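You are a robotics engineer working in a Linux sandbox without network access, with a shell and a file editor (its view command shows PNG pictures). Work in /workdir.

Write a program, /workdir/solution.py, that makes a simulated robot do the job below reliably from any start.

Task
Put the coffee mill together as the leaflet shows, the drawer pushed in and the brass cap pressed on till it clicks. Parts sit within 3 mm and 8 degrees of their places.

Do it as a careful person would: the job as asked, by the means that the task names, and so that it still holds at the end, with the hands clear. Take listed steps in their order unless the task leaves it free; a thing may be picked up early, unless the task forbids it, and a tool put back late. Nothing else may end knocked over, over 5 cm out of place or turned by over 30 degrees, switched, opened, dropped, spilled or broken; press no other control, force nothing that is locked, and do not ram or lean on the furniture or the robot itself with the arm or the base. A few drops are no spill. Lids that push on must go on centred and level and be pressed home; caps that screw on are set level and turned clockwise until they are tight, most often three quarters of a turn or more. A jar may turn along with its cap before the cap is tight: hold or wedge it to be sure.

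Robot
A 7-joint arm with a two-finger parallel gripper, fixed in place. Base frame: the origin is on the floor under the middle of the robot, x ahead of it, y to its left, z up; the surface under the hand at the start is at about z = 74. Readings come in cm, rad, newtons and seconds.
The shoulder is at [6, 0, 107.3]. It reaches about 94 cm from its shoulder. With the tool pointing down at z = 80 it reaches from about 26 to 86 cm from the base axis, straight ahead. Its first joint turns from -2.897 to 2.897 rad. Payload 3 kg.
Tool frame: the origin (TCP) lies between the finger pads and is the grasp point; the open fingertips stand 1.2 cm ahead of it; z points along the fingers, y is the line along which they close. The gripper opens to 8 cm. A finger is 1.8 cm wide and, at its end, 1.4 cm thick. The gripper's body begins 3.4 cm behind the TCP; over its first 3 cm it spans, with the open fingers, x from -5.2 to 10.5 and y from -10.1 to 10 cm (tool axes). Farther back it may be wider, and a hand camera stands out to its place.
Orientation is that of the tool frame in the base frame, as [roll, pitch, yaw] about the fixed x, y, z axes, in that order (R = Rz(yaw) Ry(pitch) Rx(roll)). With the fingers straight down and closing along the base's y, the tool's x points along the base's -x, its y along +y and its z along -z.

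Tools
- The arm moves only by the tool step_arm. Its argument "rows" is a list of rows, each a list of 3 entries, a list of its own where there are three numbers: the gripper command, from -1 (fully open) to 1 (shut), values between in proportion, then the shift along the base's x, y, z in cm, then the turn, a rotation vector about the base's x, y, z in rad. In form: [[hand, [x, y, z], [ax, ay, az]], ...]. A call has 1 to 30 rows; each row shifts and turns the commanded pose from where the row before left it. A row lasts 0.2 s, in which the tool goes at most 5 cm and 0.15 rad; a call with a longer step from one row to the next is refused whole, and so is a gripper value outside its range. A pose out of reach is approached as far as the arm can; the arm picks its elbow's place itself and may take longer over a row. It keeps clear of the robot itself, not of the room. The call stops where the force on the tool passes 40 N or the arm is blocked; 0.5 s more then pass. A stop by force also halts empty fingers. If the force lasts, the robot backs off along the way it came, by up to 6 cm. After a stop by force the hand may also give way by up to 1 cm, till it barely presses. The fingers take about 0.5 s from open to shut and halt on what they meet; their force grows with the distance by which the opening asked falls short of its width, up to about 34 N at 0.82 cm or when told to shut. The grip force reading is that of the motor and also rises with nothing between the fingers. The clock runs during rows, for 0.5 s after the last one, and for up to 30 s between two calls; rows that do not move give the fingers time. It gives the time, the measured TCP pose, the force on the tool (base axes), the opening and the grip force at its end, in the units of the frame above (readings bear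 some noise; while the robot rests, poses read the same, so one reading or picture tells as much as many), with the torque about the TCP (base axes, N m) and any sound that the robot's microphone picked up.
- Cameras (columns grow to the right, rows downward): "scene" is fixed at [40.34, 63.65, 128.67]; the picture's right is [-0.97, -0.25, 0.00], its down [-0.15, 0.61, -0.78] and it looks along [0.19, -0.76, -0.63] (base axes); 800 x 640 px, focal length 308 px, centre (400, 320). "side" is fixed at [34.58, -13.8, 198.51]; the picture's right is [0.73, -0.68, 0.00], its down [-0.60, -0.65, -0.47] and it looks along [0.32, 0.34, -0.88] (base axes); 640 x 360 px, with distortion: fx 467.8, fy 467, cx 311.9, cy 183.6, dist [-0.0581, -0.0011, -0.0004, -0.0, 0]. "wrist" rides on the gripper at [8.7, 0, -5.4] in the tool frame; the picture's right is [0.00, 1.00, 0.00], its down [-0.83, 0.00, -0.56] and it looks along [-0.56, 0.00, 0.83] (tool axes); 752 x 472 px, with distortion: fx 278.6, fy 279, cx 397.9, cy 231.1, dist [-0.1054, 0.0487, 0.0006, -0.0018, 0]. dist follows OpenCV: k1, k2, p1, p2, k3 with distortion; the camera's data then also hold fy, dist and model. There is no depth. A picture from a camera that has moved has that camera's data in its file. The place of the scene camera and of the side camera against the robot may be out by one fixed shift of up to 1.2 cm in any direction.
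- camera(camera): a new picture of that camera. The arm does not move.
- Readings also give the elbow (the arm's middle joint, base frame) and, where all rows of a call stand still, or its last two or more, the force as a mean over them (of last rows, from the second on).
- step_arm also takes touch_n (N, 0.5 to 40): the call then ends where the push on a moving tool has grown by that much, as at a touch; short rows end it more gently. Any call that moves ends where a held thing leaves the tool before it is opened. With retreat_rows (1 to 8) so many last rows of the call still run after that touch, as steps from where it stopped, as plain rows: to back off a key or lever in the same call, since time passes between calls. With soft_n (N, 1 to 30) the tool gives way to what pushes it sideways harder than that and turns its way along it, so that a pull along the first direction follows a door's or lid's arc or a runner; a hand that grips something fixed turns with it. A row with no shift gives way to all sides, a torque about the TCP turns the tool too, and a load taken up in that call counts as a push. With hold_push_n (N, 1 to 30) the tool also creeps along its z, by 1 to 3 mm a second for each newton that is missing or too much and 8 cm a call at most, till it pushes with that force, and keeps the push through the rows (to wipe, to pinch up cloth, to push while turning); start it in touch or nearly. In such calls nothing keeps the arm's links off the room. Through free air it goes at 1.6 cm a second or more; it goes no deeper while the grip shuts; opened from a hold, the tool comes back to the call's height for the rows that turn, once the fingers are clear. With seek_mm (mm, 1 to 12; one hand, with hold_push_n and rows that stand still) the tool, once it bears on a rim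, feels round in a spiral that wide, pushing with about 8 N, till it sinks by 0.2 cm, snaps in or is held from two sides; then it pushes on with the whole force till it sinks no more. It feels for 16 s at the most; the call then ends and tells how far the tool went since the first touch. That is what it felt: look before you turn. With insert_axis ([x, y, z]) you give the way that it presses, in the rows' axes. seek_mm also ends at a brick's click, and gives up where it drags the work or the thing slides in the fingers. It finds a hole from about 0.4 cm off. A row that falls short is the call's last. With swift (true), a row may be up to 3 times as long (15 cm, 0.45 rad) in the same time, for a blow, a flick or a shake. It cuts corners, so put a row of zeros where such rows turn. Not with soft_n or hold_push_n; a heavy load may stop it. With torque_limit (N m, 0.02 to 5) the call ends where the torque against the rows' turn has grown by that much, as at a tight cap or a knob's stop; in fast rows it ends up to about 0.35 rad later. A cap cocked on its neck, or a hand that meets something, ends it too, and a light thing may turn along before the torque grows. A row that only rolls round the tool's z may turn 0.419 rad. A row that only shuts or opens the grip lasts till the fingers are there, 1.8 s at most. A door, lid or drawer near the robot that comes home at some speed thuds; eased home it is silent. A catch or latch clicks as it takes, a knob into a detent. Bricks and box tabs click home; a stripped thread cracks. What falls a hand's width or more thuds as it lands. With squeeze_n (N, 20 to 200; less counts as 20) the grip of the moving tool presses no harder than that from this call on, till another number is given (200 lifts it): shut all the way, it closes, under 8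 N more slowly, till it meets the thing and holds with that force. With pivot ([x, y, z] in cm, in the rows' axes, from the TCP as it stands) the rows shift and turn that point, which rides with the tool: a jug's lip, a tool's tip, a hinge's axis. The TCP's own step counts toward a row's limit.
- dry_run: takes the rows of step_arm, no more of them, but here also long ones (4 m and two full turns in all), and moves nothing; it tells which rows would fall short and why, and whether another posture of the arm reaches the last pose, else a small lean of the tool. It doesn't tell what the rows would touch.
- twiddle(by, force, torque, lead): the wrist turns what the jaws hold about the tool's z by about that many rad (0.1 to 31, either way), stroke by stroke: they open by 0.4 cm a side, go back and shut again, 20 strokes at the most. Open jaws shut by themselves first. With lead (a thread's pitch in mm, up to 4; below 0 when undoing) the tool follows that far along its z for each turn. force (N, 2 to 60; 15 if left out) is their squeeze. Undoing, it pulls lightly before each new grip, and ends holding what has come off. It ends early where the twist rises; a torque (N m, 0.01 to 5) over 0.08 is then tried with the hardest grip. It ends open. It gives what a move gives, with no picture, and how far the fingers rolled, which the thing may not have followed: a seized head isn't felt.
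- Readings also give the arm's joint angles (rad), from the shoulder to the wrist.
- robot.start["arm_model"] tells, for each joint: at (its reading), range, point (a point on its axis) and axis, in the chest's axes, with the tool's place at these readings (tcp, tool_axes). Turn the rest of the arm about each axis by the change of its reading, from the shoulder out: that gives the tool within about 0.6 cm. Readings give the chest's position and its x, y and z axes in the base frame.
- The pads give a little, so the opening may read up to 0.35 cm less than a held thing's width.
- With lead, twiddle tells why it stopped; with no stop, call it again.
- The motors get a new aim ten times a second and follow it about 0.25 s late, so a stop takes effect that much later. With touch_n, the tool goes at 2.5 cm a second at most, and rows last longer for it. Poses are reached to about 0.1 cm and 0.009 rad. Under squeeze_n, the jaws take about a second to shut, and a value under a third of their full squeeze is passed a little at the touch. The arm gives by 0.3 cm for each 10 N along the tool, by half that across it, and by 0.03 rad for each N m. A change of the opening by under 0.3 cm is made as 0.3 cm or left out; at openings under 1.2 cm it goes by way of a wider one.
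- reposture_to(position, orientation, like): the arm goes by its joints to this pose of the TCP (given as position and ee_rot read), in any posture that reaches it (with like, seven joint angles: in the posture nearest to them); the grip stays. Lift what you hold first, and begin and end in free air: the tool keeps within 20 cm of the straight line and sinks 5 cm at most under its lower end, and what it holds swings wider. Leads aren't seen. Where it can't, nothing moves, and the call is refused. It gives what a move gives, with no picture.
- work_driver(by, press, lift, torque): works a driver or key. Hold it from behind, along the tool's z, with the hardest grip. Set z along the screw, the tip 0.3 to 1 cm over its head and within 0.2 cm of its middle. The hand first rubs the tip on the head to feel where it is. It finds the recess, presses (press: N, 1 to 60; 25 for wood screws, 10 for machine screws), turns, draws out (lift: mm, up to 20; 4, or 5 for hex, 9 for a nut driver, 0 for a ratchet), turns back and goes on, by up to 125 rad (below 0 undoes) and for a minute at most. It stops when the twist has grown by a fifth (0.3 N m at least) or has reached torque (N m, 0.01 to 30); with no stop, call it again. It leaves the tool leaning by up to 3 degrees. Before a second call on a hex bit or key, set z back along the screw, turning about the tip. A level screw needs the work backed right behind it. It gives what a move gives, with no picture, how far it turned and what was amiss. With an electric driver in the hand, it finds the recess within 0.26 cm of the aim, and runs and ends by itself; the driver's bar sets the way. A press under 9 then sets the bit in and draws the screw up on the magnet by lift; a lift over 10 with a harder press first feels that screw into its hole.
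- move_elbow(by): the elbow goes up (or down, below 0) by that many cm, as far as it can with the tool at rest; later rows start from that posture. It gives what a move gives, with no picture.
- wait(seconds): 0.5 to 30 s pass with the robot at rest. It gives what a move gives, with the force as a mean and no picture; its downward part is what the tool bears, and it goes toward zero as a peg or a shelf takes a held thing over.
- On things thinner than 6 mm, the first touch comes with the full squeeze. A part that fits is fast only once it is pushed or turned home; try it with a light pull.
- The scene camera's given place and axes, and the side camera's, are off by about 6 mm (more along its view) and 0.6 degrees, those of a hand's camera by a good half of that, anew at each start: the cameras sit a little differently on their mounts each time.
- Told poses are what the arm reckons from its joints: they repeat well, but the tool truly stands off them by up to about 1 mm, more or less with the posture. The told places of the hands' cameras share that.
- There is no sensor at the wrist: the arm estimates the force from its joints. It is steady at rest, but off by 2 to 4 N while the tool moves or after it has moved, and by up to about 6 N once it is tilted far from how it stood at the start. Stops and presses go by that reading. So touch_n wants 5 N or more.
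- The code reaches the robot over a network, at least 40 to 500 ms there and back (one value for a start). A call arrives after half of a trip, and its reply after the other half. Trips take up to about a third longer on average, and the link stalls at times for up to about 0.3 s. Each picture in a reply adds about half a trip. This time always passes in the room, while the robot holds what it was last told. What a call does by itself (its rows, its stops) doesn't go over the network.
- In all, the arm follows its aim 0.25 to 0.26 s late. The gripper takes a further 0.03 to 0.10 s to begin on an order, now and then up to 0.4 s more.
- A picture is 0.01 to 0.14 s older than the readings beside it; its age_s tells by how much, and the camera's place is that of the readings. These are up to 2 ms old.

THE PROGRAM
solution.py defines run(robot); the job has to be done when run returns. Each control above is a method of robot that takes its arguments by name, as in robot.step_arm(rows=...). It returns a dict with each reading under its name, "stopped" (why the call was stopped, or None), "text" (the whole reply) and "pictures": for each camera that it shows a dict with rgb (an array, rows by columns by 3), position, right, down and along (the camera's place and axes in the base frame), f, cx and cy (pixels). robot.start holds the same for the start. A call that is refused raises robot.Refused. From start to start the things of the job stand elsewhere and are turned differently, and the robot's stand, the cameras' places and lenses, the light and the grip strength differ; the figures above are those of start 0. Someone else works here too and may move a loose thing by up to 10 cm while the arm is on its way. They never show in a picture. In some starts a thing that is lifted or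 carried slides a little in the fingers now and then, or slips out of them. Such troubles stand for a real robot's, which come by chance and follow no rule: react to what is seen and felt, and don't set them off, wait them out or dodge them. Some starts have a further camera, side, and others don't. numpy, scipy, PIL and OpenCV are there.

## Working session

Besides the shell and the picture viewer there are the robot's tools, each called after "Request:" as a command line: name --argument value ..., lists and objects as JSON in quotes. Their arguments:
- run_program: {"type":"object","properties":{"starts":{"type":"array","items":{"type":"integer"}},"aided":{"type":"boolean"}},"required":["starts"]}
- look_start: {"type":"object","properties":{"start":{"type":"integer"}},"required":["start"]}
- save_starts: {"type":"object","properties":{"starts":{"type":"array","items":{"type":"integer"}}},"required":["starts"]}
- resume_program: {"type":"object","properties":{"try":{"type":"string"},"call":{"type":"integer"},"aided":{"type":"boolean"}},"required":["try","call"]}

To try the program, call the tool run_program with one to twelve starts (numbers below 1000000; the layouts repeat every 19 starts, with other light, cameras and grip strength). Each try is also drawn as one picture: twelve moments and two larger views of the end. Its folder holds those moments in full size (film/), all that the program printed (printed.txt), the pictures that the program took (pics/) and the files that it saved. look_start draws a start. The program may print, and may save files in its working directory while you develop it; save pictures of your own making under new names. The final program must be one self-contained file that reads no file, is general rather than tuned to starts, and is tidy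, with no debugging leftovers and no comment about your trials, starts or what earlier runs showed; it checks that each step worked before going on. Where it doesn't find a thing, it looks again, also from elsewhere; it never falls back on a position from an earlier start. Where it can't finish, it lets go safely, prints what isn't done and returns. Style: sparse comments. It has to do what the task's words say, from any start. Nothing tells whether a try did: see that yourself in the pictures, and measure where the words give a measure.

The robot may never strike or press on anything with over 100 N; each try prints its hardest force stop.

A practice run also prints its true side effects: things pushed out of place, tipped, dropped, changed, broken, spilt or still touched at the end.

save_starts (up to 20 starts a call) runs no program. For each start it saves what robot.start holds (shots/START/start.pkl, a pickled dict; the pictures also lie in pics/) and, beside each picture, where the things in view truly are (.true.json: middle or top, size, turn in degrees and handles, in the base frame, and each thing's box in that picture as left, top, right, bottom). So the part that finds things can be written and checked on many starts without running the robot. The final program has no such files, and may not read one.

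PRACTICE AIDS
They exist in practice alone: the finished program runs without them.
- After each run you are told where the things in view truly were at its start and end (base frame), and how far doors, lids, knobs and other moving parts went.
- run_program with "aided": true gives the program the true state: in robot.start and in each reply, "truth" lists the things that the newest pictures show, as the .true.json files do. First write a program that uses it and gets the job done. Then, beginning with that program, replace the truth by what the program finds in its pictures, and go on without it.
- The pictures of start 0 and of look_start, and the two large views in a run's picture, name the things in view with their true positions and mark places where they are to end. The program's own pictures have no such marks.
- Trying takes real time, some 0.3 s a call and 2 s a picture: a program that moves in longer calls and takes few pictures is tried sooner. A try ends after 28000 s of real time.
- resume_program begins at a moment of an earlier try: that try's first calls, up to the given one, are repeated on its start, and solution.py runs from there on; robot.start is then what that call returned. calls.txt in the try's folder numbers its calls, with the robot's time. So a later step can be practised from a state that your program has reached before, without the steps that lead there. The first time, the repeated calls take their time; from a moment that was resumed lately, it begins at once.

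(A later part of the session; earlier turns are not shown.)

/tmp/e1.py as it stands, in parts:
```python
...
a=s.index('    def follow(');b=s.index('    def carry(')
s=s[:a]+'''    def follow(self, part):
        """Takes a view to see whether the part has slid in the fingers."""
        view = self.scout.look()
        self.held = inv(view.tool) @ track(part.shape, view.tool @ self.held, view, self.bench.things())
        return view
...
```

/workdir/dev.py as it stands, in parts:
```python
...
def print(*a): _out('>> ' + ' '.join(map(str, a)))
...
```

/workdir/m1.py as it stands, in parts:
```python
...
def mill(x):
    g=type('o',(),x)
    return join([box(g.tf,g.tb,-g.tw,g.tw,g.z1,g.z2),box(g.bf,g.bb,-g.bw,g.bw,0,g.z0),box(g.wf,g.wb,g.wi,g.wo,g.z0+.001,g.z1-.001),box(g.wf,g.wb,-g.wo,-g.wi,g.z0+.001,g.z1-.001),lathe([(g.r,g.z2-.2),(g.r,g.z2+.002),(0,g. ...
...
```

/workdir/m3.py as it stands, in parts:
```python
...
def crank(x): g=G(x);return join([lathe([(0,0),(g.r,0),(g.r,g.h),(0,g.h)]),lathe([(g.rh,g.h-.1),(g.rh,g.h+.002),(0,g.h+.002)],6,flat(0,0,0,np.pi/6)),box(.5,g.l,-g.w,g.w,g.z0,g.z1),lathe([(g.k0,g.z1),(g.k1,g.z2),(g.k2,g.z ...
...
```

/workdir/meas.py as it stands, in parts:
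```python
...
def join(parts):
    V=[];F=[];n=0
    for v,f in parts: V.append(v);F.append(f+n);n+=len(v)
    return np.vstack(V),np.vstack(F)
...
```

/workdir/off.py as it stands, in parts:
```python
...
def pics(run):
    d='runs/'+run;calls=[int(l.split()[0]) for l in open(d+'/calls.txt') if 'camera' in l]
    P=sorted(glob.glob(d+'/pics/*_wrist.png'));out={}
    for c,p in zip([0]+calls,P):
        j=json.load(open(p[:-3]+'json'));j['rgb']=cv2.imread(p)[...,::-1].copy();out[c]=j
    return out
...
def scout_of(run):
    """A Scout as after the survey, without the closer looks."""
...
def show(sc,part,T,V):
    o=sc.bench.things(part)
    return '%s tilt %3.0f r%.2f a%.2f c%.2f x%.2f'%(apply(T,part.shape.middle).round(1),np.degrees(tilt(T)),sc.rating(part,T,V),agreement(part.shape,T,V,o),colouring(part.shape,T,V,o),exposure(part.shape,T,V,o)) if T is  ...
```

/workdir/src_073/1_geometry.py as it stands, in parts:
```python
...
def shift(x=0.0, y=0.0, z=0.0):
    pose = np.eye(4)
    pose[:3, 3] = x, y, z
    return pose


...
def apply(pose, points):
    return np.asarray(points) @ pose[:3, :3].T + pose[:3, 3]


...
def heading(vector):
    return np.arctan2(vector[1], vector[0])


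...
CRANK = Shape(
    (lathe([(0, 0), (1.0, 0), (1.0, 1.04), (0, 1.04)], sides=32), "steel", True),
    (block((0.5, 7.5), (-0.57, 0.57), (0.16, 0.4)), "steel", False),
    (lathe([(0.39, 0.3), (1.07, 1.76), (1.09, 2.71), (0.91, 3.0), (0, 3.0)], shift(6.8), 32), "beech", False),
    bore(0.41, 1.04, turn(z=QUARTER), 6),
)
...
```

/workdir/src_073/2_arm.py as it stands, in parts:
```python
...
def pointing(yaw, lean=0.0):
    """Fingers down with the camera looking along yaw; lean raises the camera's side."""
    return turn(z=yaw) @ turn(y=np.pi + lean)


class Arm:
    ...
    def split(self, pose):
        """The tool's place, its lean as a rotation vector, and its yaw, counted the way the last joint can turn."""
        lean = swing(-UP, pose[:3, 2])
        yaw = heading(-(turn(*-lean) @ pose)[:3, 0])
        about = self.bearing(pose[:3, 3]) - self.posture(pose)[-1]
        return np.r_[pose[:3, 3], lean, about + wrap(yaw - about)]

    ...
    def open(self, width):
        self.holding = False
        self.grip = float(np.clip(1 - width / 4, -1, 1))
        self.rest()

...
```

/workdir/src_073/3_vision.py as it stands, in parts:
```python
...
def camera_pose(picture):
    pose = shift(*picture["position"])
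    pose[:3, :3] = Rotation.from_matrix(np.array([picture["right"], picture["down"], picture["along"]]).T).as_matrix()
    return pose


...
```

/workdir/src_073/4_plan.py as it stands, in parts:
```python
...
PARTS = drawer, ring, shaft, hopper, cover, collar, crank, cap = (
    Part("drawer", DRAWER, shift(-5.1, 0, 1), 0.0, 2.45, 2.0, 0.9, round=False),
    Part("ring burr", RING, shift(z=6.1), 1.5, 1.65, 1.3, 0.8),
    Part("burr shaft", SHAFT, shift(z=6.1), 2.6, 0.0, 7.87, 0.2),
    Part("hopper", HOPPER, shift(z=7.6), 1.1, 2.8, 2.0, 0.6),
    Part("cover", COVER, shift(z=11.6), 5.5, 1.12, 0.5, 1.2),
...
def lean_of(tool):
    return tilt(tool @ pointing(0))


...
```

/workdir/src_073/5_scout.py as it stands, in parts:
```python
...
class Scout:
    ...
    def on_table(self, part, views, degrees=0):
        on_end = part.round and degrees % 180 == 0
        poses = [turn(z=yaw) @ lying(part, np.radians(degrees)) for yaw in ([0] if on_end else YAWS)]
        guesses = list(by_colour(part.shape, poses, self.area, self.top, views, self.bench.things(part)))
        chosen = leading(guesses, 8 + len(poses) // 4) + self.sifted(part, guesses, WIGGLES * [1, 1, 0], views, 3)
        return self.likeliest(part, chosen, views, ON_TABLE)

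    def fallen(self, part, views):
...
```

Request:
run_program --starts '[7000,7001,7002,7003,7004,7005,7006,7007,7008]'

```text
start 7000: the program ran to its end; ended at 596 s after 342 calls; force stops 0; side effects: none; picture: runs/075_start7000/film.png
truly, at the start (base frame, cm): mill drawer middle [25.7, 63.8, 76.0], turned 133.0 degrees; ring burr middle [24.4, 74.7, 75.3], turned 20.0 degrees; burr shaft middle [44.5, 59.4, 79.5], turned -79.0 degrees; brass hopper middle [59.2, 38.4, 76.3], turned 48.0 degrees; copper cover middle [28.3, 36.2, 75.0], turned 146.0 degrees; black collar middle [60.4, 47.5, 74.6], turned -85.0 degrees; crank middle [75.6, 36.4, 75.5], turned -60.0 degrees; brass cap middle [55.8, 56.3, 74.9], turned -50.0 degrees
truly, at the end (base frame, cm): mill drawer middle [44.9, 46.4, 77.0], turned -45.0 degrees; ring burr middle [46.3, 47.8, 81.4], turned 21.0 degrees; burr shaft middle [46.3, 47.9, 85.6], turned -105.0 degrees; brass hopper middle [46.4, 47.8, 83.9], turned 47.0 degrees; copper cover middle [46.3, 47.9, 86.6], turned 146.0 degrees; black collar middle [46.3, 47.9, 88.3], turned -79.0 degrees; crank middle [48.8, 45.4, 90.2], turned -44.0 degrees; brass cap middle [46.3, 47.9, 91.0], turned -53.0 degrees; leaflet middle [63.8, 68.0, 87.3], turned -42.0 degrees
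The drawer is in place.
The ring burr is in place.
The burr shaft is in place.
The hopper is in place.
The cover is in place.
The collar is in place.
The crank is in place.
The cap is in place.
The coffee mill is put together.

start 7001: the program ran to its end; ended at 562 s after 313 calls; force stops 0; side effects: none; picture: runs/075_start7001/film.png
truly, at the start (base frame, cm): mill drawer middle [30.2, 46.5, 76.0], turned -161.0 degrees; ring burr middle [41.3, 69.5, 75.3], turned -19.0 degrees; burr shaft middle [52.5, 54.2, 79.5], turned -76.0 degrees; brass hopper middle [71.9, 36.4, 76.3], turned -129.0 degrees; copper cover middle [69.5, 24.6, 75.0], turned 165.0 degrees; black collar middle [73.0, 12.2, 74.6], turned 23.0 degrees; crank middle [72.8, 2.0, 75.5], turned 157.0 degrees; brass cap middle [78.3, 39.9, 74.9], turned 118.0 degrees
truly, at the end (base frame, cm): mill drawer middle [55.5, 35.7, 77.0], turned -45.0 degrees; ring burr middle [56.9, 37.2, 81.4], turned -13.0 degrees; burr shaft middle [56.9, 37.2, 85.6], turned -104.0 degrees; brass hopper middle [56.9, 37.2, 83.9], turned -87.0 degrees; copper cover middle [56.9, 37.2, 86.6], turned 157.0 degrees; black collar middle [57.0, 37.2, 88.3], turned 22.0 degrees; crank middle [59.6, 34.6, 90.2], turned -44.0 degrees; brass cap middle [57.0, 37.1, 91.0], turned 74.0 degrees; leaflet middle [75.6, 64.8, 87.3], turned -43.0 degrees
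The drawer is in place.
The ring burr is in place.
The burr shaft is in place.
The hopper is in place.
The cover is in place.
The collar is in place.
The crank is in place.
The cap is in place.
The coffee mill is put together.

start 7002: the program ran to its end; ended at 569 s after 326 calls; force stops 0; side effects: none; picture: runs/075_start7002/film.png
truly, at the start (base frame, cm): mill drawer middle [56.1, 21.0, 76.0], turned -116.0 degrees; ring burr middle [70.0, 3.6, 75.3], turned -57.0 degrees; burr shaft middle [54.0, 9.3, 79.5], turned -118.0 degrees; brass hopper middle [60.0, -27.9, 76.3], turned 154.0 degrees; copper cover middle [49.9, -38.3, 75.0], turned 22.0 degrees; black collar middle [70.7, -22.6, 74.6], turned 123.0 degrees; crank middle [45.2, -6.2, 75.5], turned 146.0 degrees; brass cap middle [72.1, -15.9, 74.9], turned -136.0 degrees
truly, at the end (base frame, cm): mill drawer middle [59.5, -9.0, 77.0], turned -90.0 degrees; ring burr middle [61.5, -9.1, 81.4], turned -54.0 degrees; burr shaft middle [61.6, -9.0, 85.6], turned -150.0 degrees; brass hopper middle [61.6, -9.1, 83.9], turned 153.0 degrees; copper cover middle [61.6, -9.0, 86.6], turned 22.0 degrees; black collar middle [61.6, -9.1, 88.4], turned 121.0 degrees; crank middle [61.6, -12.6, 90.2], turned -90.0 degrees; brass cap middle [61.6, -9.1, 91.0], turned -134.0 degrees; leaflet middle [91.7, -21.1, 87.3], turned -98.0 degrees
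The drawer is in place.
The ring burr is in place.
The burr shaft is in place.
The hopper is in place.
The cover is in place.
The collar is in place.
The crank is in place.
The cap is in place.
The coffee mill is put together.

start 7003: the program ran to its end; ended at 1150 s after 438 calls; force stops 1, the hardest at 40 N; side effects: none; picture: runs/075_start7003/film.png
truly, at the start (base frame, cm): mill drawer middle [37.3, 47.0, 76.0], turned 155.0 degrees; ring burr middle [50.1, 14.6, 75.3], turned 1.0 degrees; burr shaft middle [60.4, 42.2, 79.5], turned -81.0 degrees; brass hopper middle [58.6, 16.5, 76.3], turned -127.0 degrees; copper cover middle [70.6, 14.8, 75.0], turned -61.0 degrees; black collar middle [44.9, 18.6, 74.6], turned 179.0 degrees; crank middle [71.1, 24.7, 75.5], turned 128.0 degrees; brass cap middle [67.4, 2.1, 74.9], turned -180.0 degrees
truly, at the end (base frame, cm): mill drawer middle [54.5, 30.9, 77.0], turned -90.0 degrees; ring burr middle [56.6, 31.0, 81.4], turned 0.0 degrees; burr shaft middle [56.6, 31.0, 85.6], turned -90.0 degrees; brass hopper middle [56.5, 31.0, 83.9], turned -110.0 degrees; copper cover middle [56.6, 31.0, 86.6], turned -68.0 degrees; black collar middle [56.6, 31.0, 88.3], turned -178.0 degrees; crank middle [56.6, 27.5, 90.2], turned -90.0 degrees; brass cap middle [56.6, 31.0, 91.0], turned -179.0 degrees; leaflet middle [88.7, 32.5, 87.3], turned -91.0 degrees
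The drawer is in place.
The ring burr is in place.
The burr shaft slipped out of the fingers.
The burr shaft is in place.
The hopper slipped out of the fingers.
The hopper is in place.
The cover is in place.
The collar is in place.
The crank slipped out of the fingers.
The crank is in place.
The cap is in place.
The coffee mill is put together.

start 7004: the program ran to its end; ended at 637 s after 346 calls; force stops 0; side effects: none; picture: runs/075_start7004/film.png
truly, at the start (base frame, cm): mill drawer middle [57.1, 46.1, 76.0], turned -87.0 degrees; ring burr middle [33.9, 26.1, 75.3], turned -114.0 degrees; burr shaft middle [70.7, 13.6, 79.5], turned -73.0 degrees; brass hopper middle [48.8, -17.2, 76.3], turned -38.0 degrees; copper cover middle [62.6, -4.4, 75.0], turned 21.0 degrees; black collar middle [52.8, 25.8, 74.6], turned -125.0 degrees; crank middle [68.1, 5.7, 75.5], turned 42.0 degrees; brass cap middle [55.9, -5.7, 74.9], turned -23.0 degrees
truly, at the end (base frame, cm): mill drawer middle [54.5, 11.0, 77.0], turned -90.0 degrees; ring burr middle [56.5, 11.0, 81.4], turned -112.0 degrees; burr shaft middle [56.4, 11.0, 85.6], turned -90.0 degrees; brass hopper middle [56.5, 11.0, 83.9], turned -38.0 degrees; copper cover middle [56.4, 11.0, 86.6], turned 20.0 degrees; black collar middle [56.5, 11.0, 88.3], turned -126.0 degrees; crank middle [56.4, 7.4, 90.2], turned -90.0 degrees; brass cap middle [56.4, 10.9, 91.1], turned -18.0 degrees; leaflet middle [85.5, 14.2, 87.3], turned -90.0 degrees
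The drawer is in place.
The ring burr is in place.
The burr shaft is in place.
The hopper is in place.
The cover is in place.
The collar is in place.
The crank is in place.
The cap is in place.
The coffee mill is put together.

start 7005: the program ran to its end; ended at 705 s after 362 calls; force stops 0; side effects: none; picture: runs/075_start7005/film.png
truly, at the start (base frame, cm): mill drawer middle [67.7, 8.3, 76.0], turned -154.0 degrees; ring burr middle [54.5, -1.9, 75.3], turned -84.0 degrees; burr shaft middle [62.8, -7.2, 79.5], turned -116.0 degrees; brass hopper middle [77.3, -45.9, 76.3], turned 106.0 degrees; copper cover middle [41.1, -18.3, 75.0], turned 109.0 degrees; black collar middle [73.1, -32.3, 74.6], turned -54.0 degrees; crank middle [58.6, -33.9, 75.5], turned 12.0 degrees; brass cap middle [41.1, -48.7, 74.9], turned -85.0 degrees; leaflet middle [88.9, -12.2, 87.3], turned -88.0 degrees
truly, at the end (base frame, cm): mill drawer middle [59.5, -19.0, 77.0], turned -90.0 degrees; ring burr middle [61.5, -19.0, 81.4], turned -89.0 degrees; burr shaft middle [61.5, -19.0, 85.6], turned -149.0 degrees; brass hopper middle [61.5, -19.1, 83.9], turned 179.0 degrees; copper cover middle [61.5, -19.1, 86.6], turned 113.0 degrees; black collar middle [61.5, -19.1, 88.3], turned -43.0 degrees; crank middle [61.6, -22.6, 90.2], turned -89.0 degrees; brass cap middle [61.5, -19.1, 91.0], turned -84.0 degrees; leaflet middle [88.9, -12.2, 87.3], turned -88.0 degrees
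The drawer is in place.
The ring burr is in place.
The burr shaft is in place.
The hopper is in place.
The cover is in place.
The collar is in place.
The crank is in place.
The cap is in place.
The coffee mill is put together.

start 7006: the program ran to its end; ended at 896 s after 411 calls; force stops 0; side effects: none; picture: runs/075_start7006/film.png
truly, at the start (base frame, cm): mill drawer middle [35.6, 34.0, 76.0], turned -26.0 degrees; ring burr middle [51.3, 22.9, 75.3], turned -58.0 degrees; burr shaft middle [54.8, 29.0, 79.5], turned -63.0 degrees; brass hopper middle [66.4, 22.2, 76.3], turned -99.0 degrees; copper cover middle [40.7, 18.1, 75.0], turned -109.0 degrees; black collar middle [53.9, -13.8, 74.6], turned 154.0 degrees; crank middle [68.0, 11.6, 75.5], turned 66.0 degrees; brass cap middle [48.0, -0.4, 74.9], turned -55.0 degrees
truly, at the end (base frame, cm): mill drawer middle [54.5, 11.0, 77.0], turned -90.0 degrees; ring burr middle [56.6, 10.9, 81.4], turned -61.0 degrees; burr shaft middle [56.6, 10.9, 85.6], turned -89.0 degrees; brass hopper middle [56.7, 10.9, 83.9], turned -128.0 degrees; copper cover middle [56.6, 10.9, 86.6], turned -69.0 degrees; black collar middle [56.6, 11.0, 88.3], turned 168.0 degrees; crank middle [56.6, 7.4, 90.2], turned -89.0 degrees; brass cap middle [56.6, 10.9, 91.0], turned -57.0 degrees; leaflet middle [85.8, 6.1, 87.3], turned -96.0 degrees
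The drawer is in place.
The ring burr is in place.
The burr shaft is in place.
The hopper is in place.
The cover is in place.
The collar slipped out of the fingers.
The collar slipped out of the fingers.
The collar is in place.
The crank is in place.
The cap is in place.
The coffee mill is put together.

start 7007: the program ran to its end; ended at 592 s after 328 calls; force stops 0; side effects: none; picture: runs/075_start7007/film.png
truly, at the start (base frame, cm): mill drawer middle [52.7, 53.3, 76.0], turned 102.0 degrees; ring burr middle [72.9, 42.3, 75.3], turned 80.0 degrees; burr shaft middle [42.2, 42.2, 79.5], turned -57.0 degrees; brass hopper middle [83.6, 8.5, 76.3], turned -57.0 degrees; copper cover middle [53.3, 15.9, 75.0], turned 53.0 degrees; black collar middle [83.3, 22.1, 74.6], turned 23.0 degrees; crank middle [69.2, 30.0, 75.5], turned -60.0 degrees; brass cap middle [74.5, 21.3, 74.9], turned 8.0 degrees
truly, at the end (base frame, cm): mill drawer middle [55.5, 35.7, 77.0], turned -45.0 degrees; ring burr middle [56.8, 37.1, 81.4], turned 75.0 degrees; burr shaft middle [56.8, 37.1, 85.6], turned -104.0 degrees; brass hopper middle [56.9, 37.2, 83.9], turned -60.0 degrees; copper cover middle [56.8, 37.1, 86.6], turned 54.0 degrees; black collar middle [56.8, 37.1, 88.3], turned 16.0 degrees; crank middle [59.4, 34.6, 90.2], turned -44.0 degrees; brass cap middle [56.9, 37.0, 91.0], turned 10.0 degrees; leaflet middle [84.8, 54.3, 87.3], turned -52.0 degrees
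The drawer is in place.
The ring burr is in place.
The burr shaft is in place.
The hopper is in place.
The cover is in place.
The collar is in place.
The crank is in place.
The cap is in place.
The coffee mill is put together.

start 7008: the program ran to its end; ended at 579 s after 337 calls; force stops 0; side effects: none; picture: runs/075_start7008/film.png
truly, at the start (base frame, cm): mill drawer middle [45.8, 62.6, 76.0], turned 134.0 degrees; ring burr middle [40.4, 44.0, 75.3], turned 7.0 degrees; burr shaft middle [51.1, 49.1, 79.5], turned -68.0 degrees; brass hopper middle [71.0, 28.7, 76.3], turned -41.0 degrees; copper cover middle [78.9, 15.3, 75.0], turned -70.0 degrees; black collar middle [47.3, 24.5, 74.6], turned -60.0 degrees; crank middle [65.4, 18.5, 75.5], turned 74.0 degrees; brass cap middle [43.8, 29.8, 74.9], turned -99.0 degrees
truly, at the end (base frame, cm): mill drawer middle [55.5, 35.8, 77.0], turned -45.0 degrees; ring burr middle [56.9, 37.1, 81.4], turned 3.0 degrees; burr shaft middle [56.9, 37.2, 85.6], turned -45.0 degrees; brass hopper middle [56.9, 37.2, 83.9], turned 4.0 degrees; copper cover middle [56.9, 37.2, 86.6], turned -54.0 degrees; black collar middle [56.9, 37.2, 88.3], turned -71.0 degrees; crank middle [59.4, 34.7, 90.2], turned -45.0 degrees; brass cap middle [56.9, 37.2, 91.0], turned -101.0 degrees; leaflet middle [83.1, 45.5, 87.3], turned -55.0 degrees
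The drawer is in place.
The ring burr is in place.
The burr shaft is in place.
The hopper is in place.
The cover is in place.
The collar is in place.
The crank is in place.
The cap is in place.
The coffee mill is put together.
```

Request:
run_program --starts '[7009,7010,7011,7012,7013,7014,7015,7016,7017,7018]'

```text
start 7009: the program ran to its end; ended at 707 s after 369 calls; force stops 0; side effects: none; picture: runs/076_start7009/film.png
truly, at the start (base frame, cm): mill drawer middle [45.4, 19.8, 76.0], turned -156.0 degrees; ring burr middle [44.0, -4.3, 75.3], turned 66.0 degrees; burr shaft middle [65.4, 7.7, 79.5], turned -89.0 degrees; brass hopper middle [71.4, -29.8, 76.3], turned -42.0 degrees; copper cover middle [50.7, 3.0, 75.0], turned 93.0 degrees; black collar middle [38.5, -16.1, 74.6], turned -141.0 degrees; crank middle [58.1, -22.5, 75.5], turned 134.0 degrees; brass cap middle [77.1, -12.6, 74.9], turned -128.0 degrees
truly, at the end (base frame, cm): mill drawer middle [59.5, -9.0, 77.0], turned -90.0 degrees; ring burr middle [61.5, -9.0, 81.4], turned 75.0 degrees; brass hopper middle [61.5, -9.1, 83.9], turned -1.0 degrees; copper cover middle [61.5, -9.0, 86.6], turned 82.0 degrees; black collar middle [61.6, -9.0, 88.3], turned -144.0 degrees; crank middle [61.6, -12.6, 90.2], turned -89.0 degrees; brass cap middle [61.6, -9.0, 91.0], turned 175.0 degrees; leaflet middle [93.2, -0.5, 87.3], turned -97.0 degrees
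The drawer is in place.
The ring burr is in place.
The burr shaft is in place.
The hopper is in place.
The cover is in place.
The collar is in place.
The crank is in place.
The cap is in place.
The coffee mill is put together.

start 7010: the program ran to its end; ended at 580 s after 325 calls; force stops 0; side effects: none; picture: runs/076_start7010/film.png
truly, at the start (base frame, cm): mill drawer middle [9.2, 76.6, 76.0], turned -80.0 degrees; ring burr middle [-11.0, 75.6, 75.3], turned -1.0 degrees; burr shaft middle [3.8, 67.1, 79.5], turned -17.0 degrees; brass hopper middle [47.3, 59.0, 76.3], turned -109.0 degrees; copper cover middle [7.2, 52.8, 75.0], turned 142.0 degrees; black collar middle [26.6, 48.8, 74.6], turned -109.0 degrees; crank middle [23.2, 78.0, 75.5], turned -4.0 degrees; brass cap middle [9.9, 44.5, 74.9], turned -61.0 degrees
truly, at the end (base frame, cm): mill drawer middle [19.0, 59.5, 77.0], turned 0.0 degrees; ring burr middle [19.0, 61.5, 81.4], turned -1.0 degrees; burr shaft middle [19.0, 61.5, 85.6], turned -59.0 degrees; brass hopper middle [18.9, 61.5, 83.9], turned -39.0 degrees; copper cover middle [19.0, 61.5, 86.6], turned 145.0 degrees; black collar middle [19.1, 61.5, 88.3], turned -115.0 degrees; crank middle [22.6, 61.5, 90.2], turned 1.0 degrees; brass cap middle [19.1, 61.5, 91.1], turned -58.0 degrees; leaflet middle [25.8, 95.2, 87.3], turned -9.0 degrees
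The drawer is in place.
The ring burr is in place.
The burr shaft is in place.
The hopper is in place.
The cover is in place.
The collar is in place.
The crank is in place.
The cap is in place.
The coffee mill is put together.

start 7011: the program ran to its end; ended at 664 s after 361 calls; force stops 0; side effects: none; picture: runs/076_start7011/film.png
truly, at the start (base frame, cm): mill drawer middle [40.7, 29.1, 76.0], turned 161.0 degrees; ring burr middle [66.8, 40.8, 75.3], turned 75.0 degrees; burr shaft middle [62.8, 45.7, 79.5], turned -38.0 degrees; brass hopper middle [85.6, 27.4, 76.3], turned -67.0 degrees; copper cover middle [61.4, 13.3, 75.0], turned 5.0 degrees; black collar middle [75.8, 19.5, 74.6], turned 61.0 degrees; crank middle [85.8, 1.8, 75.5], turned -67.0 degrees; brass cap middle [52.2, 19.8, 74.9], turned -28.0 degrees
truly, at the end (base frame, cm): mill drawer middle [59.1, 32.1, 77.0], turned -45.0 degrees; ring burr middle [60.5, 33.6, 81.4], turned 73.0 degrees; burr shaft middle [60.5, 33.6, 85.6], turned -45.0 degrees; brass hopper middle [60.5, 33.6, 83.9], turned -2.0 degrees; copper cover middle [60.5, 33.6, 86.6], turned -7.0 degrees; black collar middle [60.5, 33.6, 88.3], turned 47.0 degrees; crank middle [63.0, 31.1, 90.2], turned -45.0 degrees; brass cap middle [60.5, 33.6, 91.0], turned -28.0 degrees; leaflet middle [75.8, 57.5, 87.3], turned -34.0 degrees
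The drawer is in place.
The ring burr is in place.
The burr shaft is in place.
The hopper is in place.
The cover is in place.
The collar is in place.
The crank is in place.
The cap is in place.
The coffee mill is put together.

start 7012: the program ran to its end; ended at 949 s after 520 calls; force stops 0; side effects: none; picture: runs/076_start7012/film.png
truly, at the start (base frame, cm): mill drawer middle [39.1, 64.2, 76.0], turned -125.0 degrees; ring burr middle [30.5, 60.3, 75.3], turned 2.0 degrees; burr shaft middle [33.7, 54.9, 79.5], turned -62.0 degrees; brass hopper middle [34.5, 33.0, 76.3], turned 174.0 degrees; copper cover middle [51.7, 24.7, 75.0], turned -66.0 degrees; black collar middle [58.9, 51.3, 74.6], turned 50.0 degrees; crank middle [69.6, 23.1, 75.5], turned 175.0 degrees; brass cap middle [59.2, 44.0, 74.9], turned -69.0 degrees
truly, at the end (base frame, cm): mill drawer middle [44.9, 46.4, 77.0], turned -45.0 degrees; ring burr middle [46.3, 47.8, 81.4], turned -7.0 degrees; burr shaft middle [46.4, 47.8, 85.6], turned -45.0 degrees; brass hopper middle [46.4, 47.7, 83.9], turned 172.0 degrees; copper cover middle [46.4, 47.8, 86.6], turned -68.0 degrees; black collar middle [46.4, 47.8, 88.3], turned 58.0 degrees; crank middle [49.0, 45.2, 90.2], turned -44.0 degrees; brass cap middle [46.5, 47.7, 91.0], turned -71.0 degrees; leaflet middle [66.1, 74.9, 87.3], turned -51.0 degrees
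The drawer is in place.
The ring burr is in place.
The burr shaft is in place.
The hopper is in place.
The cover is in place.
The collar is in place.
The crank is in place.
The cap is in place.
The coffee mill is put together.

start 7013: the program ran to its end; ended at 656 s after 328 calls; force stops 0; side effects: none; picture: runs/076_start7013/film.png
truly, at the start (base frame, cm): mill drawer middle [64.5, 21.8, 76.0], turned 126.0 degrees; ring burr middle [57.5, -25.4, 75.3], turned -179.0 degrees; burr shaft middle [68.4, 7.5, 79.5], turned -124.0 degrees; brass hopper middle [56.9, 6.6, 76.3], turned 95.0 degrees; copper cover middle [50.1, -35.2, 75.0], turned -75.0 degrees; black collar middle [74.6, -17.9, 74.6], turned -47.0 degrees; crank middle [64.9, -28.7, 75.5], turned 108.0 degrees; brass cap middle [46.6, -8.1, 74.9], turned -79.0 degrees
truly, at the end (base frame, cm): mill drawer middle [59.5, -9.1, 77.0], turned -90.0 degrees; ring burr middle [61.5, -9.0, 81.4], turned 179.0 degrees; burr shaft middle [61.4, -9.0, 85.6], turned -150.0 degrees; brass hopper middle [61.5, -9.1, 83.9], turned 92.0 degrees; copper cover middle [61.5, -9.0, 86.6], turned -67.0 degrees; black collar middle [61.5, -9.0, 88.3], turned -50.0 degrees; crank middle [61.5, -12.6, 90.2], turned -90.0 degrees; brass cap middle [61.5, -9.1, 91.1], turned -79.0 degrees; leaflet middle [94.3, -18.0, 87.3], turned -91.0 degrees
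The drawer is in place.
The ring burr is in place.
The burr shaft is in place.
The hopper is in place.
The cover is in place.
The collar is in place.
The crank is in place.
The cap is in place.
The coffee mill is put together.

start 7014: the program ran to its end; ended at 552 s after 321 calls; force stops 0; side effects: none; picture: runs/076_start7014/film.png
truly, at the start (base frame, cm): mill drawer middle [54.9, 4.9, 76.0], turned -6.0 degrees; ring burr middle [45.3, -27.2, 75.3], turned 9.0 degrees; burr shaft middle [57.4, -11.0, 79.5], turned -65.0 degrees; brass hopper middle [38.5, -39.2, 76.3], turned 179.0 degrees; copper cover middle [71.7, -28.6, 75.0], turned -59.0 degrees; black collar middle [65.7, -39.6, 74.6], turned 2.0 degrees; crank middle [54.8, -58.6, 75.5], turned 47.0 degrees; brass cap middle [45.0, -40.1, 74.9], turned 100.0 degrees
truly, at the end (base frame, cm): mill drawer middle [59.5, -24.0, 77.0], turned -90.0 degrees; ring burr middle [61.5, -24.0, 81.4], turned 0.0 degrees; burr shaft middle [61.5, -23.9, 85.6], turned -90.0 degrees; brass hopper middle [61.4, -24.1, 83.9], turned 171.0 degrees; copper cover middle [61.5, -24.0, 86.6], turned -52.0 degrees; black collar middle [61.4, -24.0, 88.3], turned -4.0 degrees; crank middle [61.5, -27.5, 90.2], turned -90.0 degrees; brass cap middle [61.5, -24.0, 91.0], turned 97.0 degrees; leaflet middle [88.0, -21.7, 87.3], turned -90.0 degrees
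The drawer is in place.
The ring burr is in place.
The burr shaft is in place.
The hopper is in place.
The cover is in place.
The collar is in place.
The crank is in place.
The cap is in place.
The coffee mill is put together.

start 7015: the program ran to its end; ended at 618 s after 344 calls; force stops 0; side effects: none; picture: runs/076_start7015/film.png
truly, at the start (base frame, cm): mill drawer middle [53.5, 1.3, 76.0], turned -173.0 degrees; ring burr middle [68.6, -6.9, 75.3], turned -126.0 degrees; burr shaft middle [78.3, -4.3, 79.5], turned -103.0 degrees; brass hopper middle [77.4, -52.9, 76.3], turned 104.0 degrees; copper cover middle [52.7, -22.3, 75.0], turned 150.0 degrees; black collar middle [81.7, -13.7, 74.6], turned 10.0 degrees; crank middle [81.2, -21.5, 75.5], turned -79.0 degrees; brass cap middle [64.6, -28.5, 74.9], turned -38.0 degrees
truly, at the end (base frame, cm): mill drawer middle [69.5, -19.0, 77.0], turned -90.0 degrees; ring burr middle [71.6, -18.9, 81.4], turned -125.0 degrees; burr shaft middle [71.6, -18.9, 85.6], turned -89.0 degrees; brass hopper middle [71.5, -18.9, 83.9], turned 19.0 degrees; copper cover middle [71.6, -18.9, 86.6], turned 159.0 degrees; black collar middle [71.6, -18.9, 88.3], turned 21.0 degrees; crank middle [71.6, -22.5, 90.2], turned -89.0 degrees; brass cap middle [71.6, -19.0, 91.0], turned -39.0 degrees; leaflet middle [95.2, -13.3, 87.3], turned -91.0 degrees
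The drawer is in place.
The ring burr is in place.
The burr shaft is in place.
The hopper is in place.
The cover is in place.
The collar is in place.
The crank is in place.
The cap is in place.
The coffee mill is put together.

start 7016: the program ran to its end; ended at 559 s after 320 calls; force stops 0; side effects: none; picture: runs/076_start7016/film.png
truly, at the start (base frame, cm): mill drawer middle [38.5, 3.5, 76.0], turned 121.0 degrees; ring burr middle [45.7, -7.0, 75.3], turned 86.0 degrees; burr shaft middle [58.4, 10.2, 79.5], turned -114.0 degrees; brass hopper middle [74.7, 1.4, 76.3], turned 39.0 degrees; copper cover middle [44.9, -23.3, 75.0], turned 106.0 degrees; black collar middle [63.2, -29.7, 74.6], turned -160.0 degrees; crank middle [50.5, -43.2, 75.5], turned 135.0 degrees; brass cap middle [71.9, -20.6, 74.9], turned -34.0 degrees
truly, at the end (base frame, cm): mill drawer middle [59.5, -9.1, 77.0], turned -90.0 degrees; brass hopper middle [61.5, -9.0, 83.9], turned -12.0 degrees; copper cover middle [61.5, -9.0, 86.6], turned 112.0 degrees; black collar middle [61.5, -8.9, 88.3], turned -161.0 degrees; crank middle [61.5, -12.5, 90.2], turned -90.0 degrees; brass cap middle [61.5, -8.9, 91.0], turned -44.0 degrees; leaflet middle [92.8, -10.2, 87.3], turned -95.0 degrees
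The drawer is in place.
The ring burr is in place.
The burr shaft is in place.
The hopper is in place.
The cover is in place.
The collar is in place.
The crank is in place.
The cap is in place.
The coffee mill is put together.

start 7017: the program ran to its end; ended at 518 s after 286 calls; force stops 0; side effects: none; picture: runs/076_start7017/film.png
truly, at the start (base frame, cm): mill drawer middle [61.0, -0.8, 76.0], turned -19.0 degrees; ring burr middle [43.5, -2.2, 75.3], turned 21.0 degrees; burr shaft middle [51.5, -6.6, 79.5], turned -97.0 degrees; brass hopper middle [55.3, -43.1, 76.3], turned 49.0 degrees; copper cover middle [42.0, -62.1, 75.0], turned -69.0 degrees; black collar middle [47.3, -33.3, 74.6], turned 139.0 degrees; crank middle [42.1, -13.6, 75.5], turned 154.0 degrees; brass cap middle [56.4, -10.8, 74.9], turned -128.0 degrees
truly, at the end (base frame, cm): mill drawer middle [54.5, -24.1, 77.0], turned -90.0 degrees; ring burr middle [56.5, -23.9, 81.4], turned 26.0 degrees; burr shaft middle [56.6, -24.0, 85.6], turned -90.0 degrees; brass hopper middle [56.6, -24.0, 83.9], turned 65.0 degrees; copper cover middle [56.6, -24.0, 86.6], turned -66.0 degrees; black collar middle [56.6, -24.0, 88.3], turned 136.0 degrees; crank middle [56.6, -27.6, 90.2], turned -90.0 degrees; brass cap middle [56.6, -24.0, 91.0], turned -125.0 degrees; leaflet middle [88.0, -26.0, 87.3], turned -85.0 degrees
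The drawer is in place.
The ring burr is in place.
The burr shaft is in place.
The hopper is in place.
The cover is in place.
The collar is in place.
The crank is in place.
The cap is in place.
The coffee mill is put together.

start 7018: the program ran to its end; ended at 826 s after 400 calls; force stops 0; side effects: none; picture: runs/076_start7018/film.png
truly, at the start (base frame, cm): mill drawer middle [74.4, 7.0, 76.0], turned 72.0 degrees; ring burr middle [79.0, -11.3, 75.3], turned -123.0 degrees; burr shaft middle [53.6, -1.5, 79.5], turned -107.0 degrees; brass hopper middle [55.8, -37.4, 76.3], turned 16.0 degrees; copper cover middle [39.4, -14.4, 75.0], turned -169.0 degrees; black collar middle [53.3, -51.8, 74.6], turned 171.0 degrees; crank middle [51.8, -26.7, 75.5], turned -155.0 degrees; brass cap middle [65.5, -39.2, 74.9], turned 117.0 degrees
truly, at the end (base frame, cm): mill drawer middle [59.5, -14.0, 77.0], turned -90.0 degrees; ring burr middle [61.5, -14.0, 81.4], turned -132.0 degrees; burr shaft middle [61.6, -14.0, 85.6], turned -89.0 degrees; brass hopper middle [61.5, -14.0, 83.9], turned 43.0 degrees; copper cover middle [61.6, -14.0, 86.6], turned -173.0 degrees; black collar middle [61.6, -14.0, 88.3], turned 168.0 degrees; crank middle [61.6, -17.5, 90.2], turned -89.0 degrees; brass cap middle [61.6, -14.0, 91.0], turned 119.0 degrees; leaflet middle [94.8, -16.6, 87.3], turned -87.0 degrees
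The drawer is in place.
The ring burr is in place.
The burr shaft is in place.
The hopper is in place.
The cover is in place.
The collar is in place.
The crank slipped out of the fingers.
The crank is in place.
The cap is in place.
The coffee mill is put together.
```

```bash
cd /workdir && grep -v "s step_arm$\|s camera$\|s move_elbow$" runs/075_start7003/calls.txt; cat > t36.py <<'E'
from off import *
P=pics('075_start7003');C=camera_pose(P[0])
T=pointing(heading(C[:3,2]));T[:3,3]=C[:3,3]-T[:3,:3]@[8.7,0,-5.35];tt=inv(C)@T
t={int(l.split()[0]):float(l.split()[1]) for l in open('runs/075_start7003/calls.txt')}
print(' | '.join('%d %ds %.0f,%.0f,%.0f L%.0f'%(c,t[c],*(camera_pose(P[c])@tt)[:3,3],np.degrees(lean_of(camera_pose(P[c])@tt))) for c in sorted(P) if c>100))
E
python t36.py
```

```text
1 1.6 s reposture_to
101 252s 57,31,83 L1 | 106 262s 57,31,94 L0 | 110 270s 56,31,94 L0 | 113 277s 61,42,89 L0 | 115 282s 61,42,81 L0 | 126 304s 60,40,94 L0 | 129 310s 60,40,94 L0 | 132 316s 60,40,94 L0 | 135 336s 60,41,91 L0 | 139 344s 60,42,91 L0 | 143 352s 60,41,91 L0 | 147 377s 60,42,89 L0 | 149 382s 60,41,81 L0 | 158 403s 57,31,91 L0 | 163 415s 57,31,87 L0 | 169 426s 57,31,94 L0 | 173 434s 57,31,94 L0 | 176 442s 58,17,86 L52 | 178 448s 58,17,78 L52 | 188 466s 58,22,94 L0 | 191 472s 58,23,94 L0 | 194 478s 58,23,94 L0 | 197 499s 57,18,88 L0 | 201 507s 57,17,88 L0 | 205 515s 57,17,88 L1 | 208 537s 57,17,86 L52 | 210 543s 57,17,78 L52 | 219 563s 56,31,88 L52 | 223 572s 56,31,85 L53 | 228 583s 57,31,94 L0 | 232 591s 57,31,94 L0 | 236 602s 71,15,84 L23 | 238 607s 71,15,76 L23 | 248 625s 57,31,94 L23 | 254 643s 57,31,88 L23 | 259 652s 57,31,94 L1 | 263 660s 57,31,94 L0 | 267 670s 45,19,83 L0 | 269 675s 45,19,75 L0 | 279 692s 57,31,93 L0 | 285 708s 57,31,89 L1 | 290 716s 57,31,94 L0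 | 294 724s 56,31,94 L0 | 298 732s 36,32,83 L0 | 300 738s 36,32,75 L0 | 311 759s 44,31,94 L0 | 314 765s 44,32,94 L0 | 317 771s 44,32,94 L1 | 320 806s 44,31,87 L0 | 324 815s 44,31,87 L0 | 328 823s 44,31,87 L0 | 333 865s 41,33,83 L16 | 340 884s 41,33,94 L0 | 343 890s 41,33,94 L0 | 346 897s 41,33,94 L0 | 349 932s 43,31,87 L0 | 353 940s 44,31,87 L0 | 357 949s 44,31,87 L0 | 362 990s 41,33,83 L16 | 364 996s 41,33,75 L16 | 374 1015s 57,31,93 L16 | 379 1027s 57,31,90 L16 | 387 1046s 57,31,94 L0 | 391 1054s 57,31,96 L0 | 395 1065s 68,2,83 L0 | 397 1070s 68,2,75 L0 | 407 1089s 57,31,93 L0 | 412 1098s 57,31,91 L0 | 417 1108s 57,31,95 L0 | 421 1116s 57,31,94 L0 | 432 1136s 57,31,94 L0 | 436 1144s 57,31,95 L0
```

View /workdir/runs/075_start7003/film.png

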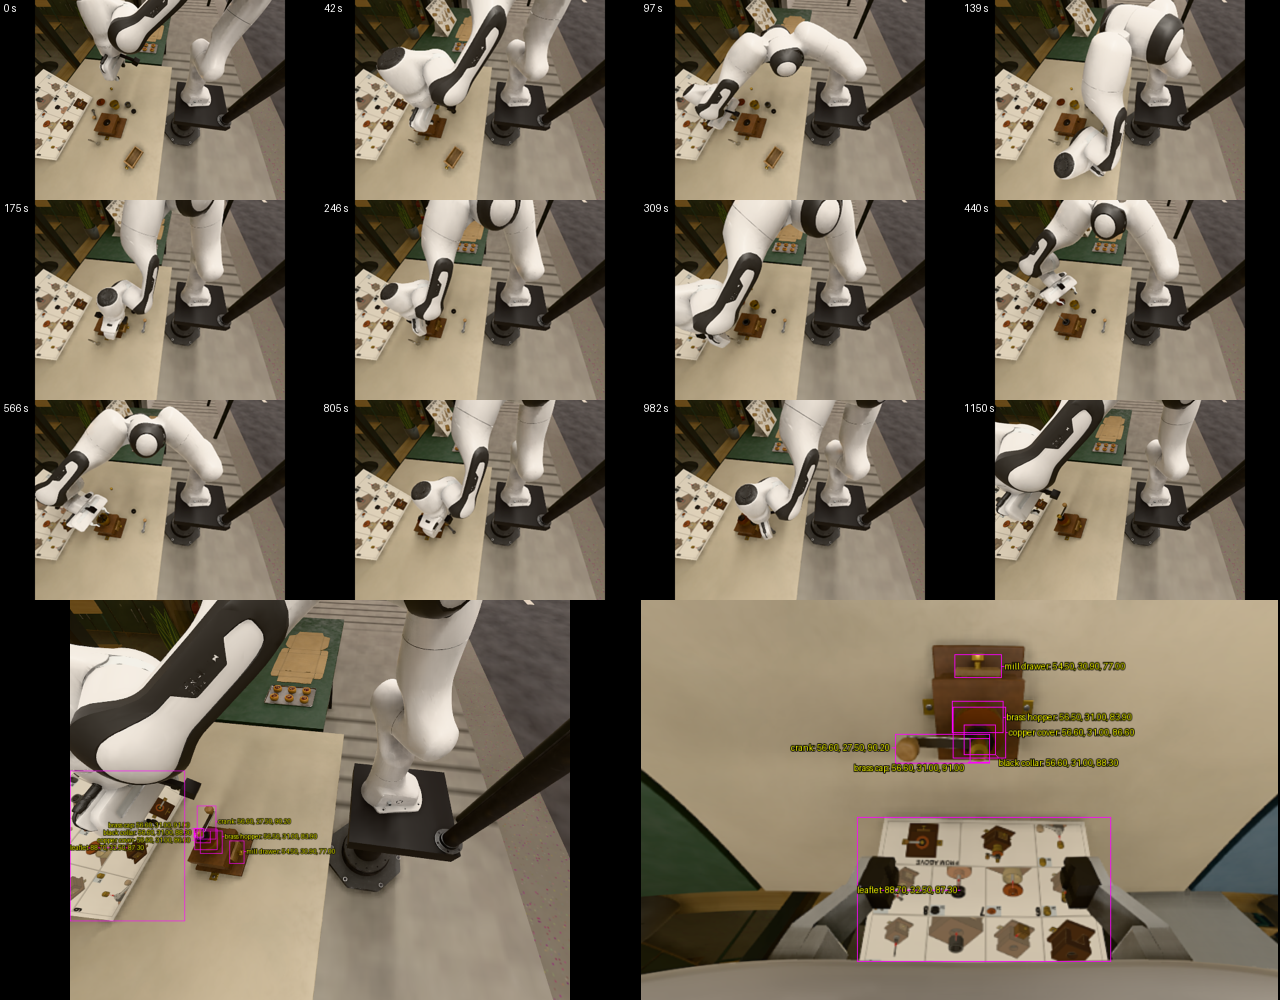

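```bash
cd /workdir && sed -n '329,340p;358,366p' runs/075_start7003/calls.txt | tr '\n' ';'; cat > t37.py <<'E'
from off import *
P=pics('075_start7003');C=camera_pose(P[0])
T=pointing(heading(C[:3,2]));T[:3,3]=C[:3,3]-T[:3,:3]@[8.7,0,-5.35];tt=inv(C)@T
for c in (333,362,364): X=camera_pose(P[c])@tt;print(c,X[:3,3],X[:3,2],X[:3,0])
im=[cv2.resize(P[c]['rgb'][...,::-1],None,fx=.66,fy=.66) for c in (328,333,357,362)]
cv2.imwrite('v/a.png',np.vstack([np.hstack(im[:2]),np.hstack(im[2:])]))
E
python t37.py
```

```text
329 856.6 s step_arm;330 859.9 s step_arm;331 862.9 s step_arm;332 864.7 s step_arm;333 865.3 s camera;334 870.6 s step_arm;335 872.2 s step_arm;336 874.5 s step_arm;337 878.6 s step_arm;338 882.3 s step_arm;339 884.0 s step_arm;340 884.5 s camera;358 982.5 s step_arm;359 985.5 s step_arm;360 988.5 s step_arm;361 990.4 s step_arm;362 990.9 s camera;363 995.9 s step_arm;364 996.5 s camera;365 998.0 s step_arm;366 999.4 s step_arm;333 [40.834 32.843 83.149] [ 0.223 -0.16  -0.962] [ 0.778 -0.565  0.274]
362 [40.849 32.878 83.086] [ 0.227 -0.163 -0.96 ] [ 0.774 -0.569  0.279]
364 [40.83  32.796 75.129] [ 0.219 -0.163 -0.962] [ 0.776 -0.569  0.273]
```

View /workdir/v/a.png

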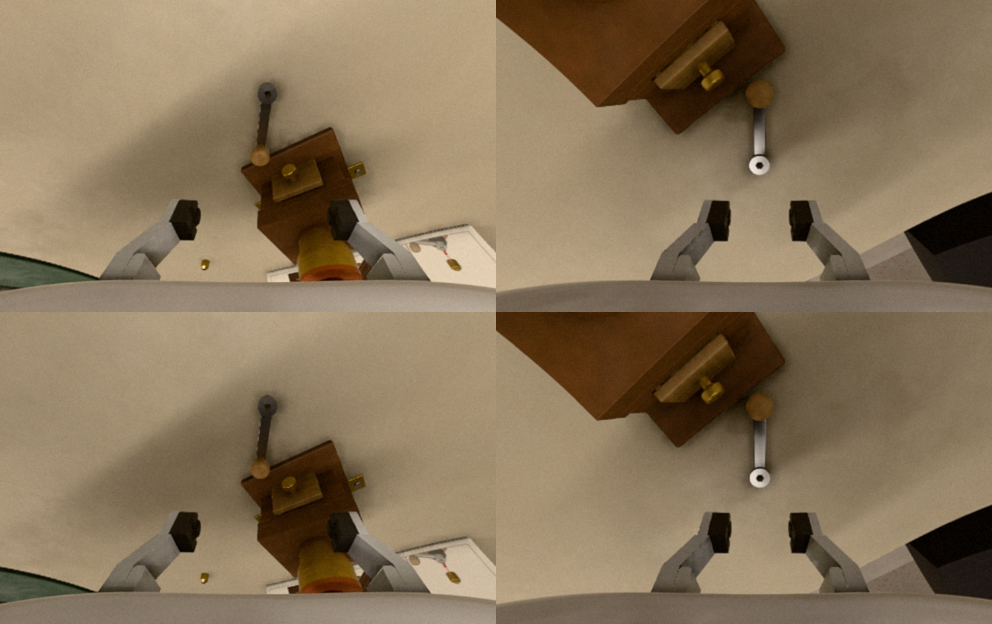

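```bash
cd /workdir && cat > t38.py <<'E'
from off import *
sc,V,look,s=scout_of('075_start7003');b=sc.bench
b.poses={p:b.mill@p.seat for p in PARTS[:6]};b.fitted=list(PARTS[:6]);b.poses[cap]=shift(67.4,2.1,74);b.poses[crank]=b.mill@crank.seat
for cs in ((320,324,328),(349,353,357)):
    W=[look(c) for c in cs]
    for n,(r,T) in (('table',sc.on_table(crank,W)),('fallen',sc.fallen(crank,W))):
        print(cs,n,'%.2f'%r,show(sc,crank,T,W),T[:3,3] if T is not None else '', 'bottom %.2f'%apply(T,CRANK.points)[:,2].min() if T is not None else '')
E
python t38.py; grep -n "ANYHOW\|ON_TABLE" src/*.py; sed -n '/^def best_fit/,/^def /p;/^def fit/,/^def /p' src/3_vision.py
```

```text
(320, 324, 328) table 0.56 [43.7 30.7 75.5] tilt   0 r0.56 a0.89 c0.66 x1.00 [40.924 32.735 73.996] bottom 74.00
(320, 324, 328) fallen 0.55 [43.7 30.7 75.5] tilt   0 r0.56 a0.89 c0.65 x1.00 [40.915 32.716 74.008] bottom 74.01
(349, 353, 357) table 0.54 [43.7 30.7 75.5] tilt   0 r0.54 a0.86 c0.66 x1.00 [40.923 32.745 73.996] bottom 74.00
(349, 353, 357) fallen 0.54 [43.7 30.7 75.5] tilt   0 r0.54 a0.86 c0.65 x1.00 [40.911 32.728 74.029] bottom 74.03
src/3_vision.py:15:ON_TABLE = (1, 1, 0, 0, 0, 0.2)
src/3_vision.py:16:ANYHOW = (1, 1, 1, 0.3, 0.3, 0.3)
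src/3_vision.py:331:    return fit(LEAFLET, max(guesses, key=lambda guess: guess[0])[1], views, ON_TABLE, others, 1.0)[0]
src/5_scout.py:154:        return self.likeliest(part, chosen, views, ON_TABLE)
src/5_scout.py:166:        return self.likeliest(part, chosen, views, ANYHOW)
def fit(shape, pose, views, spread, others=(), reach=0.3, frame=None):
    """Moves a shape until its edges lie on the pictures' edges, which are sought up to reach away.

    spread is how far each of x, y, z and the three turns may be off, in frame; six more
    numbers free the camera's mounting too. Gives the pose and the mounting's correction.
    """
    frame = shift(*apply(pose, shape.middle)) if frame is None else frame
    local = inv(frame) @ pose
    spread = np.r_[spread, np.zeros(12 - len(spread))]
    axes = np.diag(spread)[spread > 0]

    def unpack(x):
        numbers = x @ axes
        return frame @ twist(numbers[:6]) @ local, twist(numbers[6:])

    def misses(x):
        moved, correction = unpack(x)
        return np.concatenate([((view.project(apply(moved, points), correction) - found) * normals).sum(1)
                               for view, points, normals, found in matches])

    x = np.zeros(len(axes))
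    for share in (1, 0.7, 0.4, 0.2, 0):
        moved, correction = unpack(x)
        matches, trust, spans = [], [], []
        for view in views:
            points, normals = view.outline(shape, moved, list(others))
            if len(points):
                span = min(1.5 + share * reach * view.focal[0] / norm(view.eye - frame[:3, 3]), 16)
                pixels = view.project(apply(moved, points), correction)
                offset, contrast = view.edges_near(pixels, normals, span)
                matches.append((view, points, normals, pixels + normals * offset[:, None]))
                trust += list(np.clip((contrast - 2) / 10, 0, 1))
                spans += [span] * len(points)
        if not matches:
            break
        jacobian = np.array([misses(x + nudge) for nudge in 1e-3 * np.eye(len(x))]).T
        jacobian = (jacobian - misses(x)[:, None]) / 1e-3
        for scale in (0.6, 0.4, 0.25, 0.25):
            miss = misses(x)
            weighted = jacobian.T * trust / (1 + (miss / spans / scale)**2)
            x = x - np.linalg.solve(weighted @ jacobian + np.eye(len(x)), weighted @ miss + x)
    return unpack(x)


def agreement(shape, pose, views, others=(), within=1.0):
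def best_fit(shape, starts, views, spread, others, frame=None):
    """Of the fits from several starting poses, the one that the views bear out best: (agreement, pose)."""
    fits = [fit(shape, start, views, spread, others, reach, frame)[0] for start in starts for reach in (0.15, 0.4)]
    return best_of((agreement(shape, pose, views, others), pose) for pose in fits)


def colour_match(points, materials, offsets, views, masks):
```

```bash
cd /workdir && sed -i 's/(333,362,364)/(269,300,364,397)/' t37.py && python t37.py; python - <<'E'
L=[l.split() for l in open('/workdir/runs/075_start7003/calls.txt')]
print(' '.join('%s:%.1f%s'%(b[0],float(b[1])-float(a[1]),b[3][0] if b[3][0]!='s' else '') for a,b in zip(L,L[1:]) if 114<int(b[0])<127 or 177<int(b[0])<189 or 297<int(b[0])<312 or 333<int(b[0])<341))
E
```

```text
269 [45.151 18.833 74.928] [ 0.     0.002 -1.   ] [-0.874 -0.487 -0.001]
300 [35.561 31.704 75.03 ] [ 0.004 -0.001 -1.   ] [ 0.006 -1.     0.001]
364 [40.83  32.796 75.129] [ 0.219 -0.163 -0.962] [ 0.776 -0.569  0.273]
397 [67.805  2.07  74.993] [-0.001  0.003 -1.   ] [-1.     0.01   0.001]
115:0.6c 116:2.5 117:2.0 118:1.4 119:2.7 120:1.6 121:2.3 122:1.5 123:2.7 124:2.4 125:1.8 126:0.7c 178:0.6c 179:1.6 180:1.3 181:1.5 182:2.7 183:1.7 184:2.6 185:1.5 186:3.2 187:1.8 188:0.5c 298:0.6c 299:4.6 300:0.6c 301:1.6 302:1.3 303:1.3 304:2.4 305:1.8 306:3.1 307:1.4 308:3.1 309:2.9 310:2.0 311:0.6c 334:5.3 335:1.6 336:2.3 337:4.1 338:3.7 339:1.7 340:0.5c
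```

```bash
cd /workdir && cat > solution.py <<'E'
def run(robot):
    print([l for l in robot.start["text"].split("\n") if not l.startswith(("chest", "grasp"))])
    robot.camera(camera="scene"); robot.camera(camera="wrist")
E
```

```text
(no output)
```

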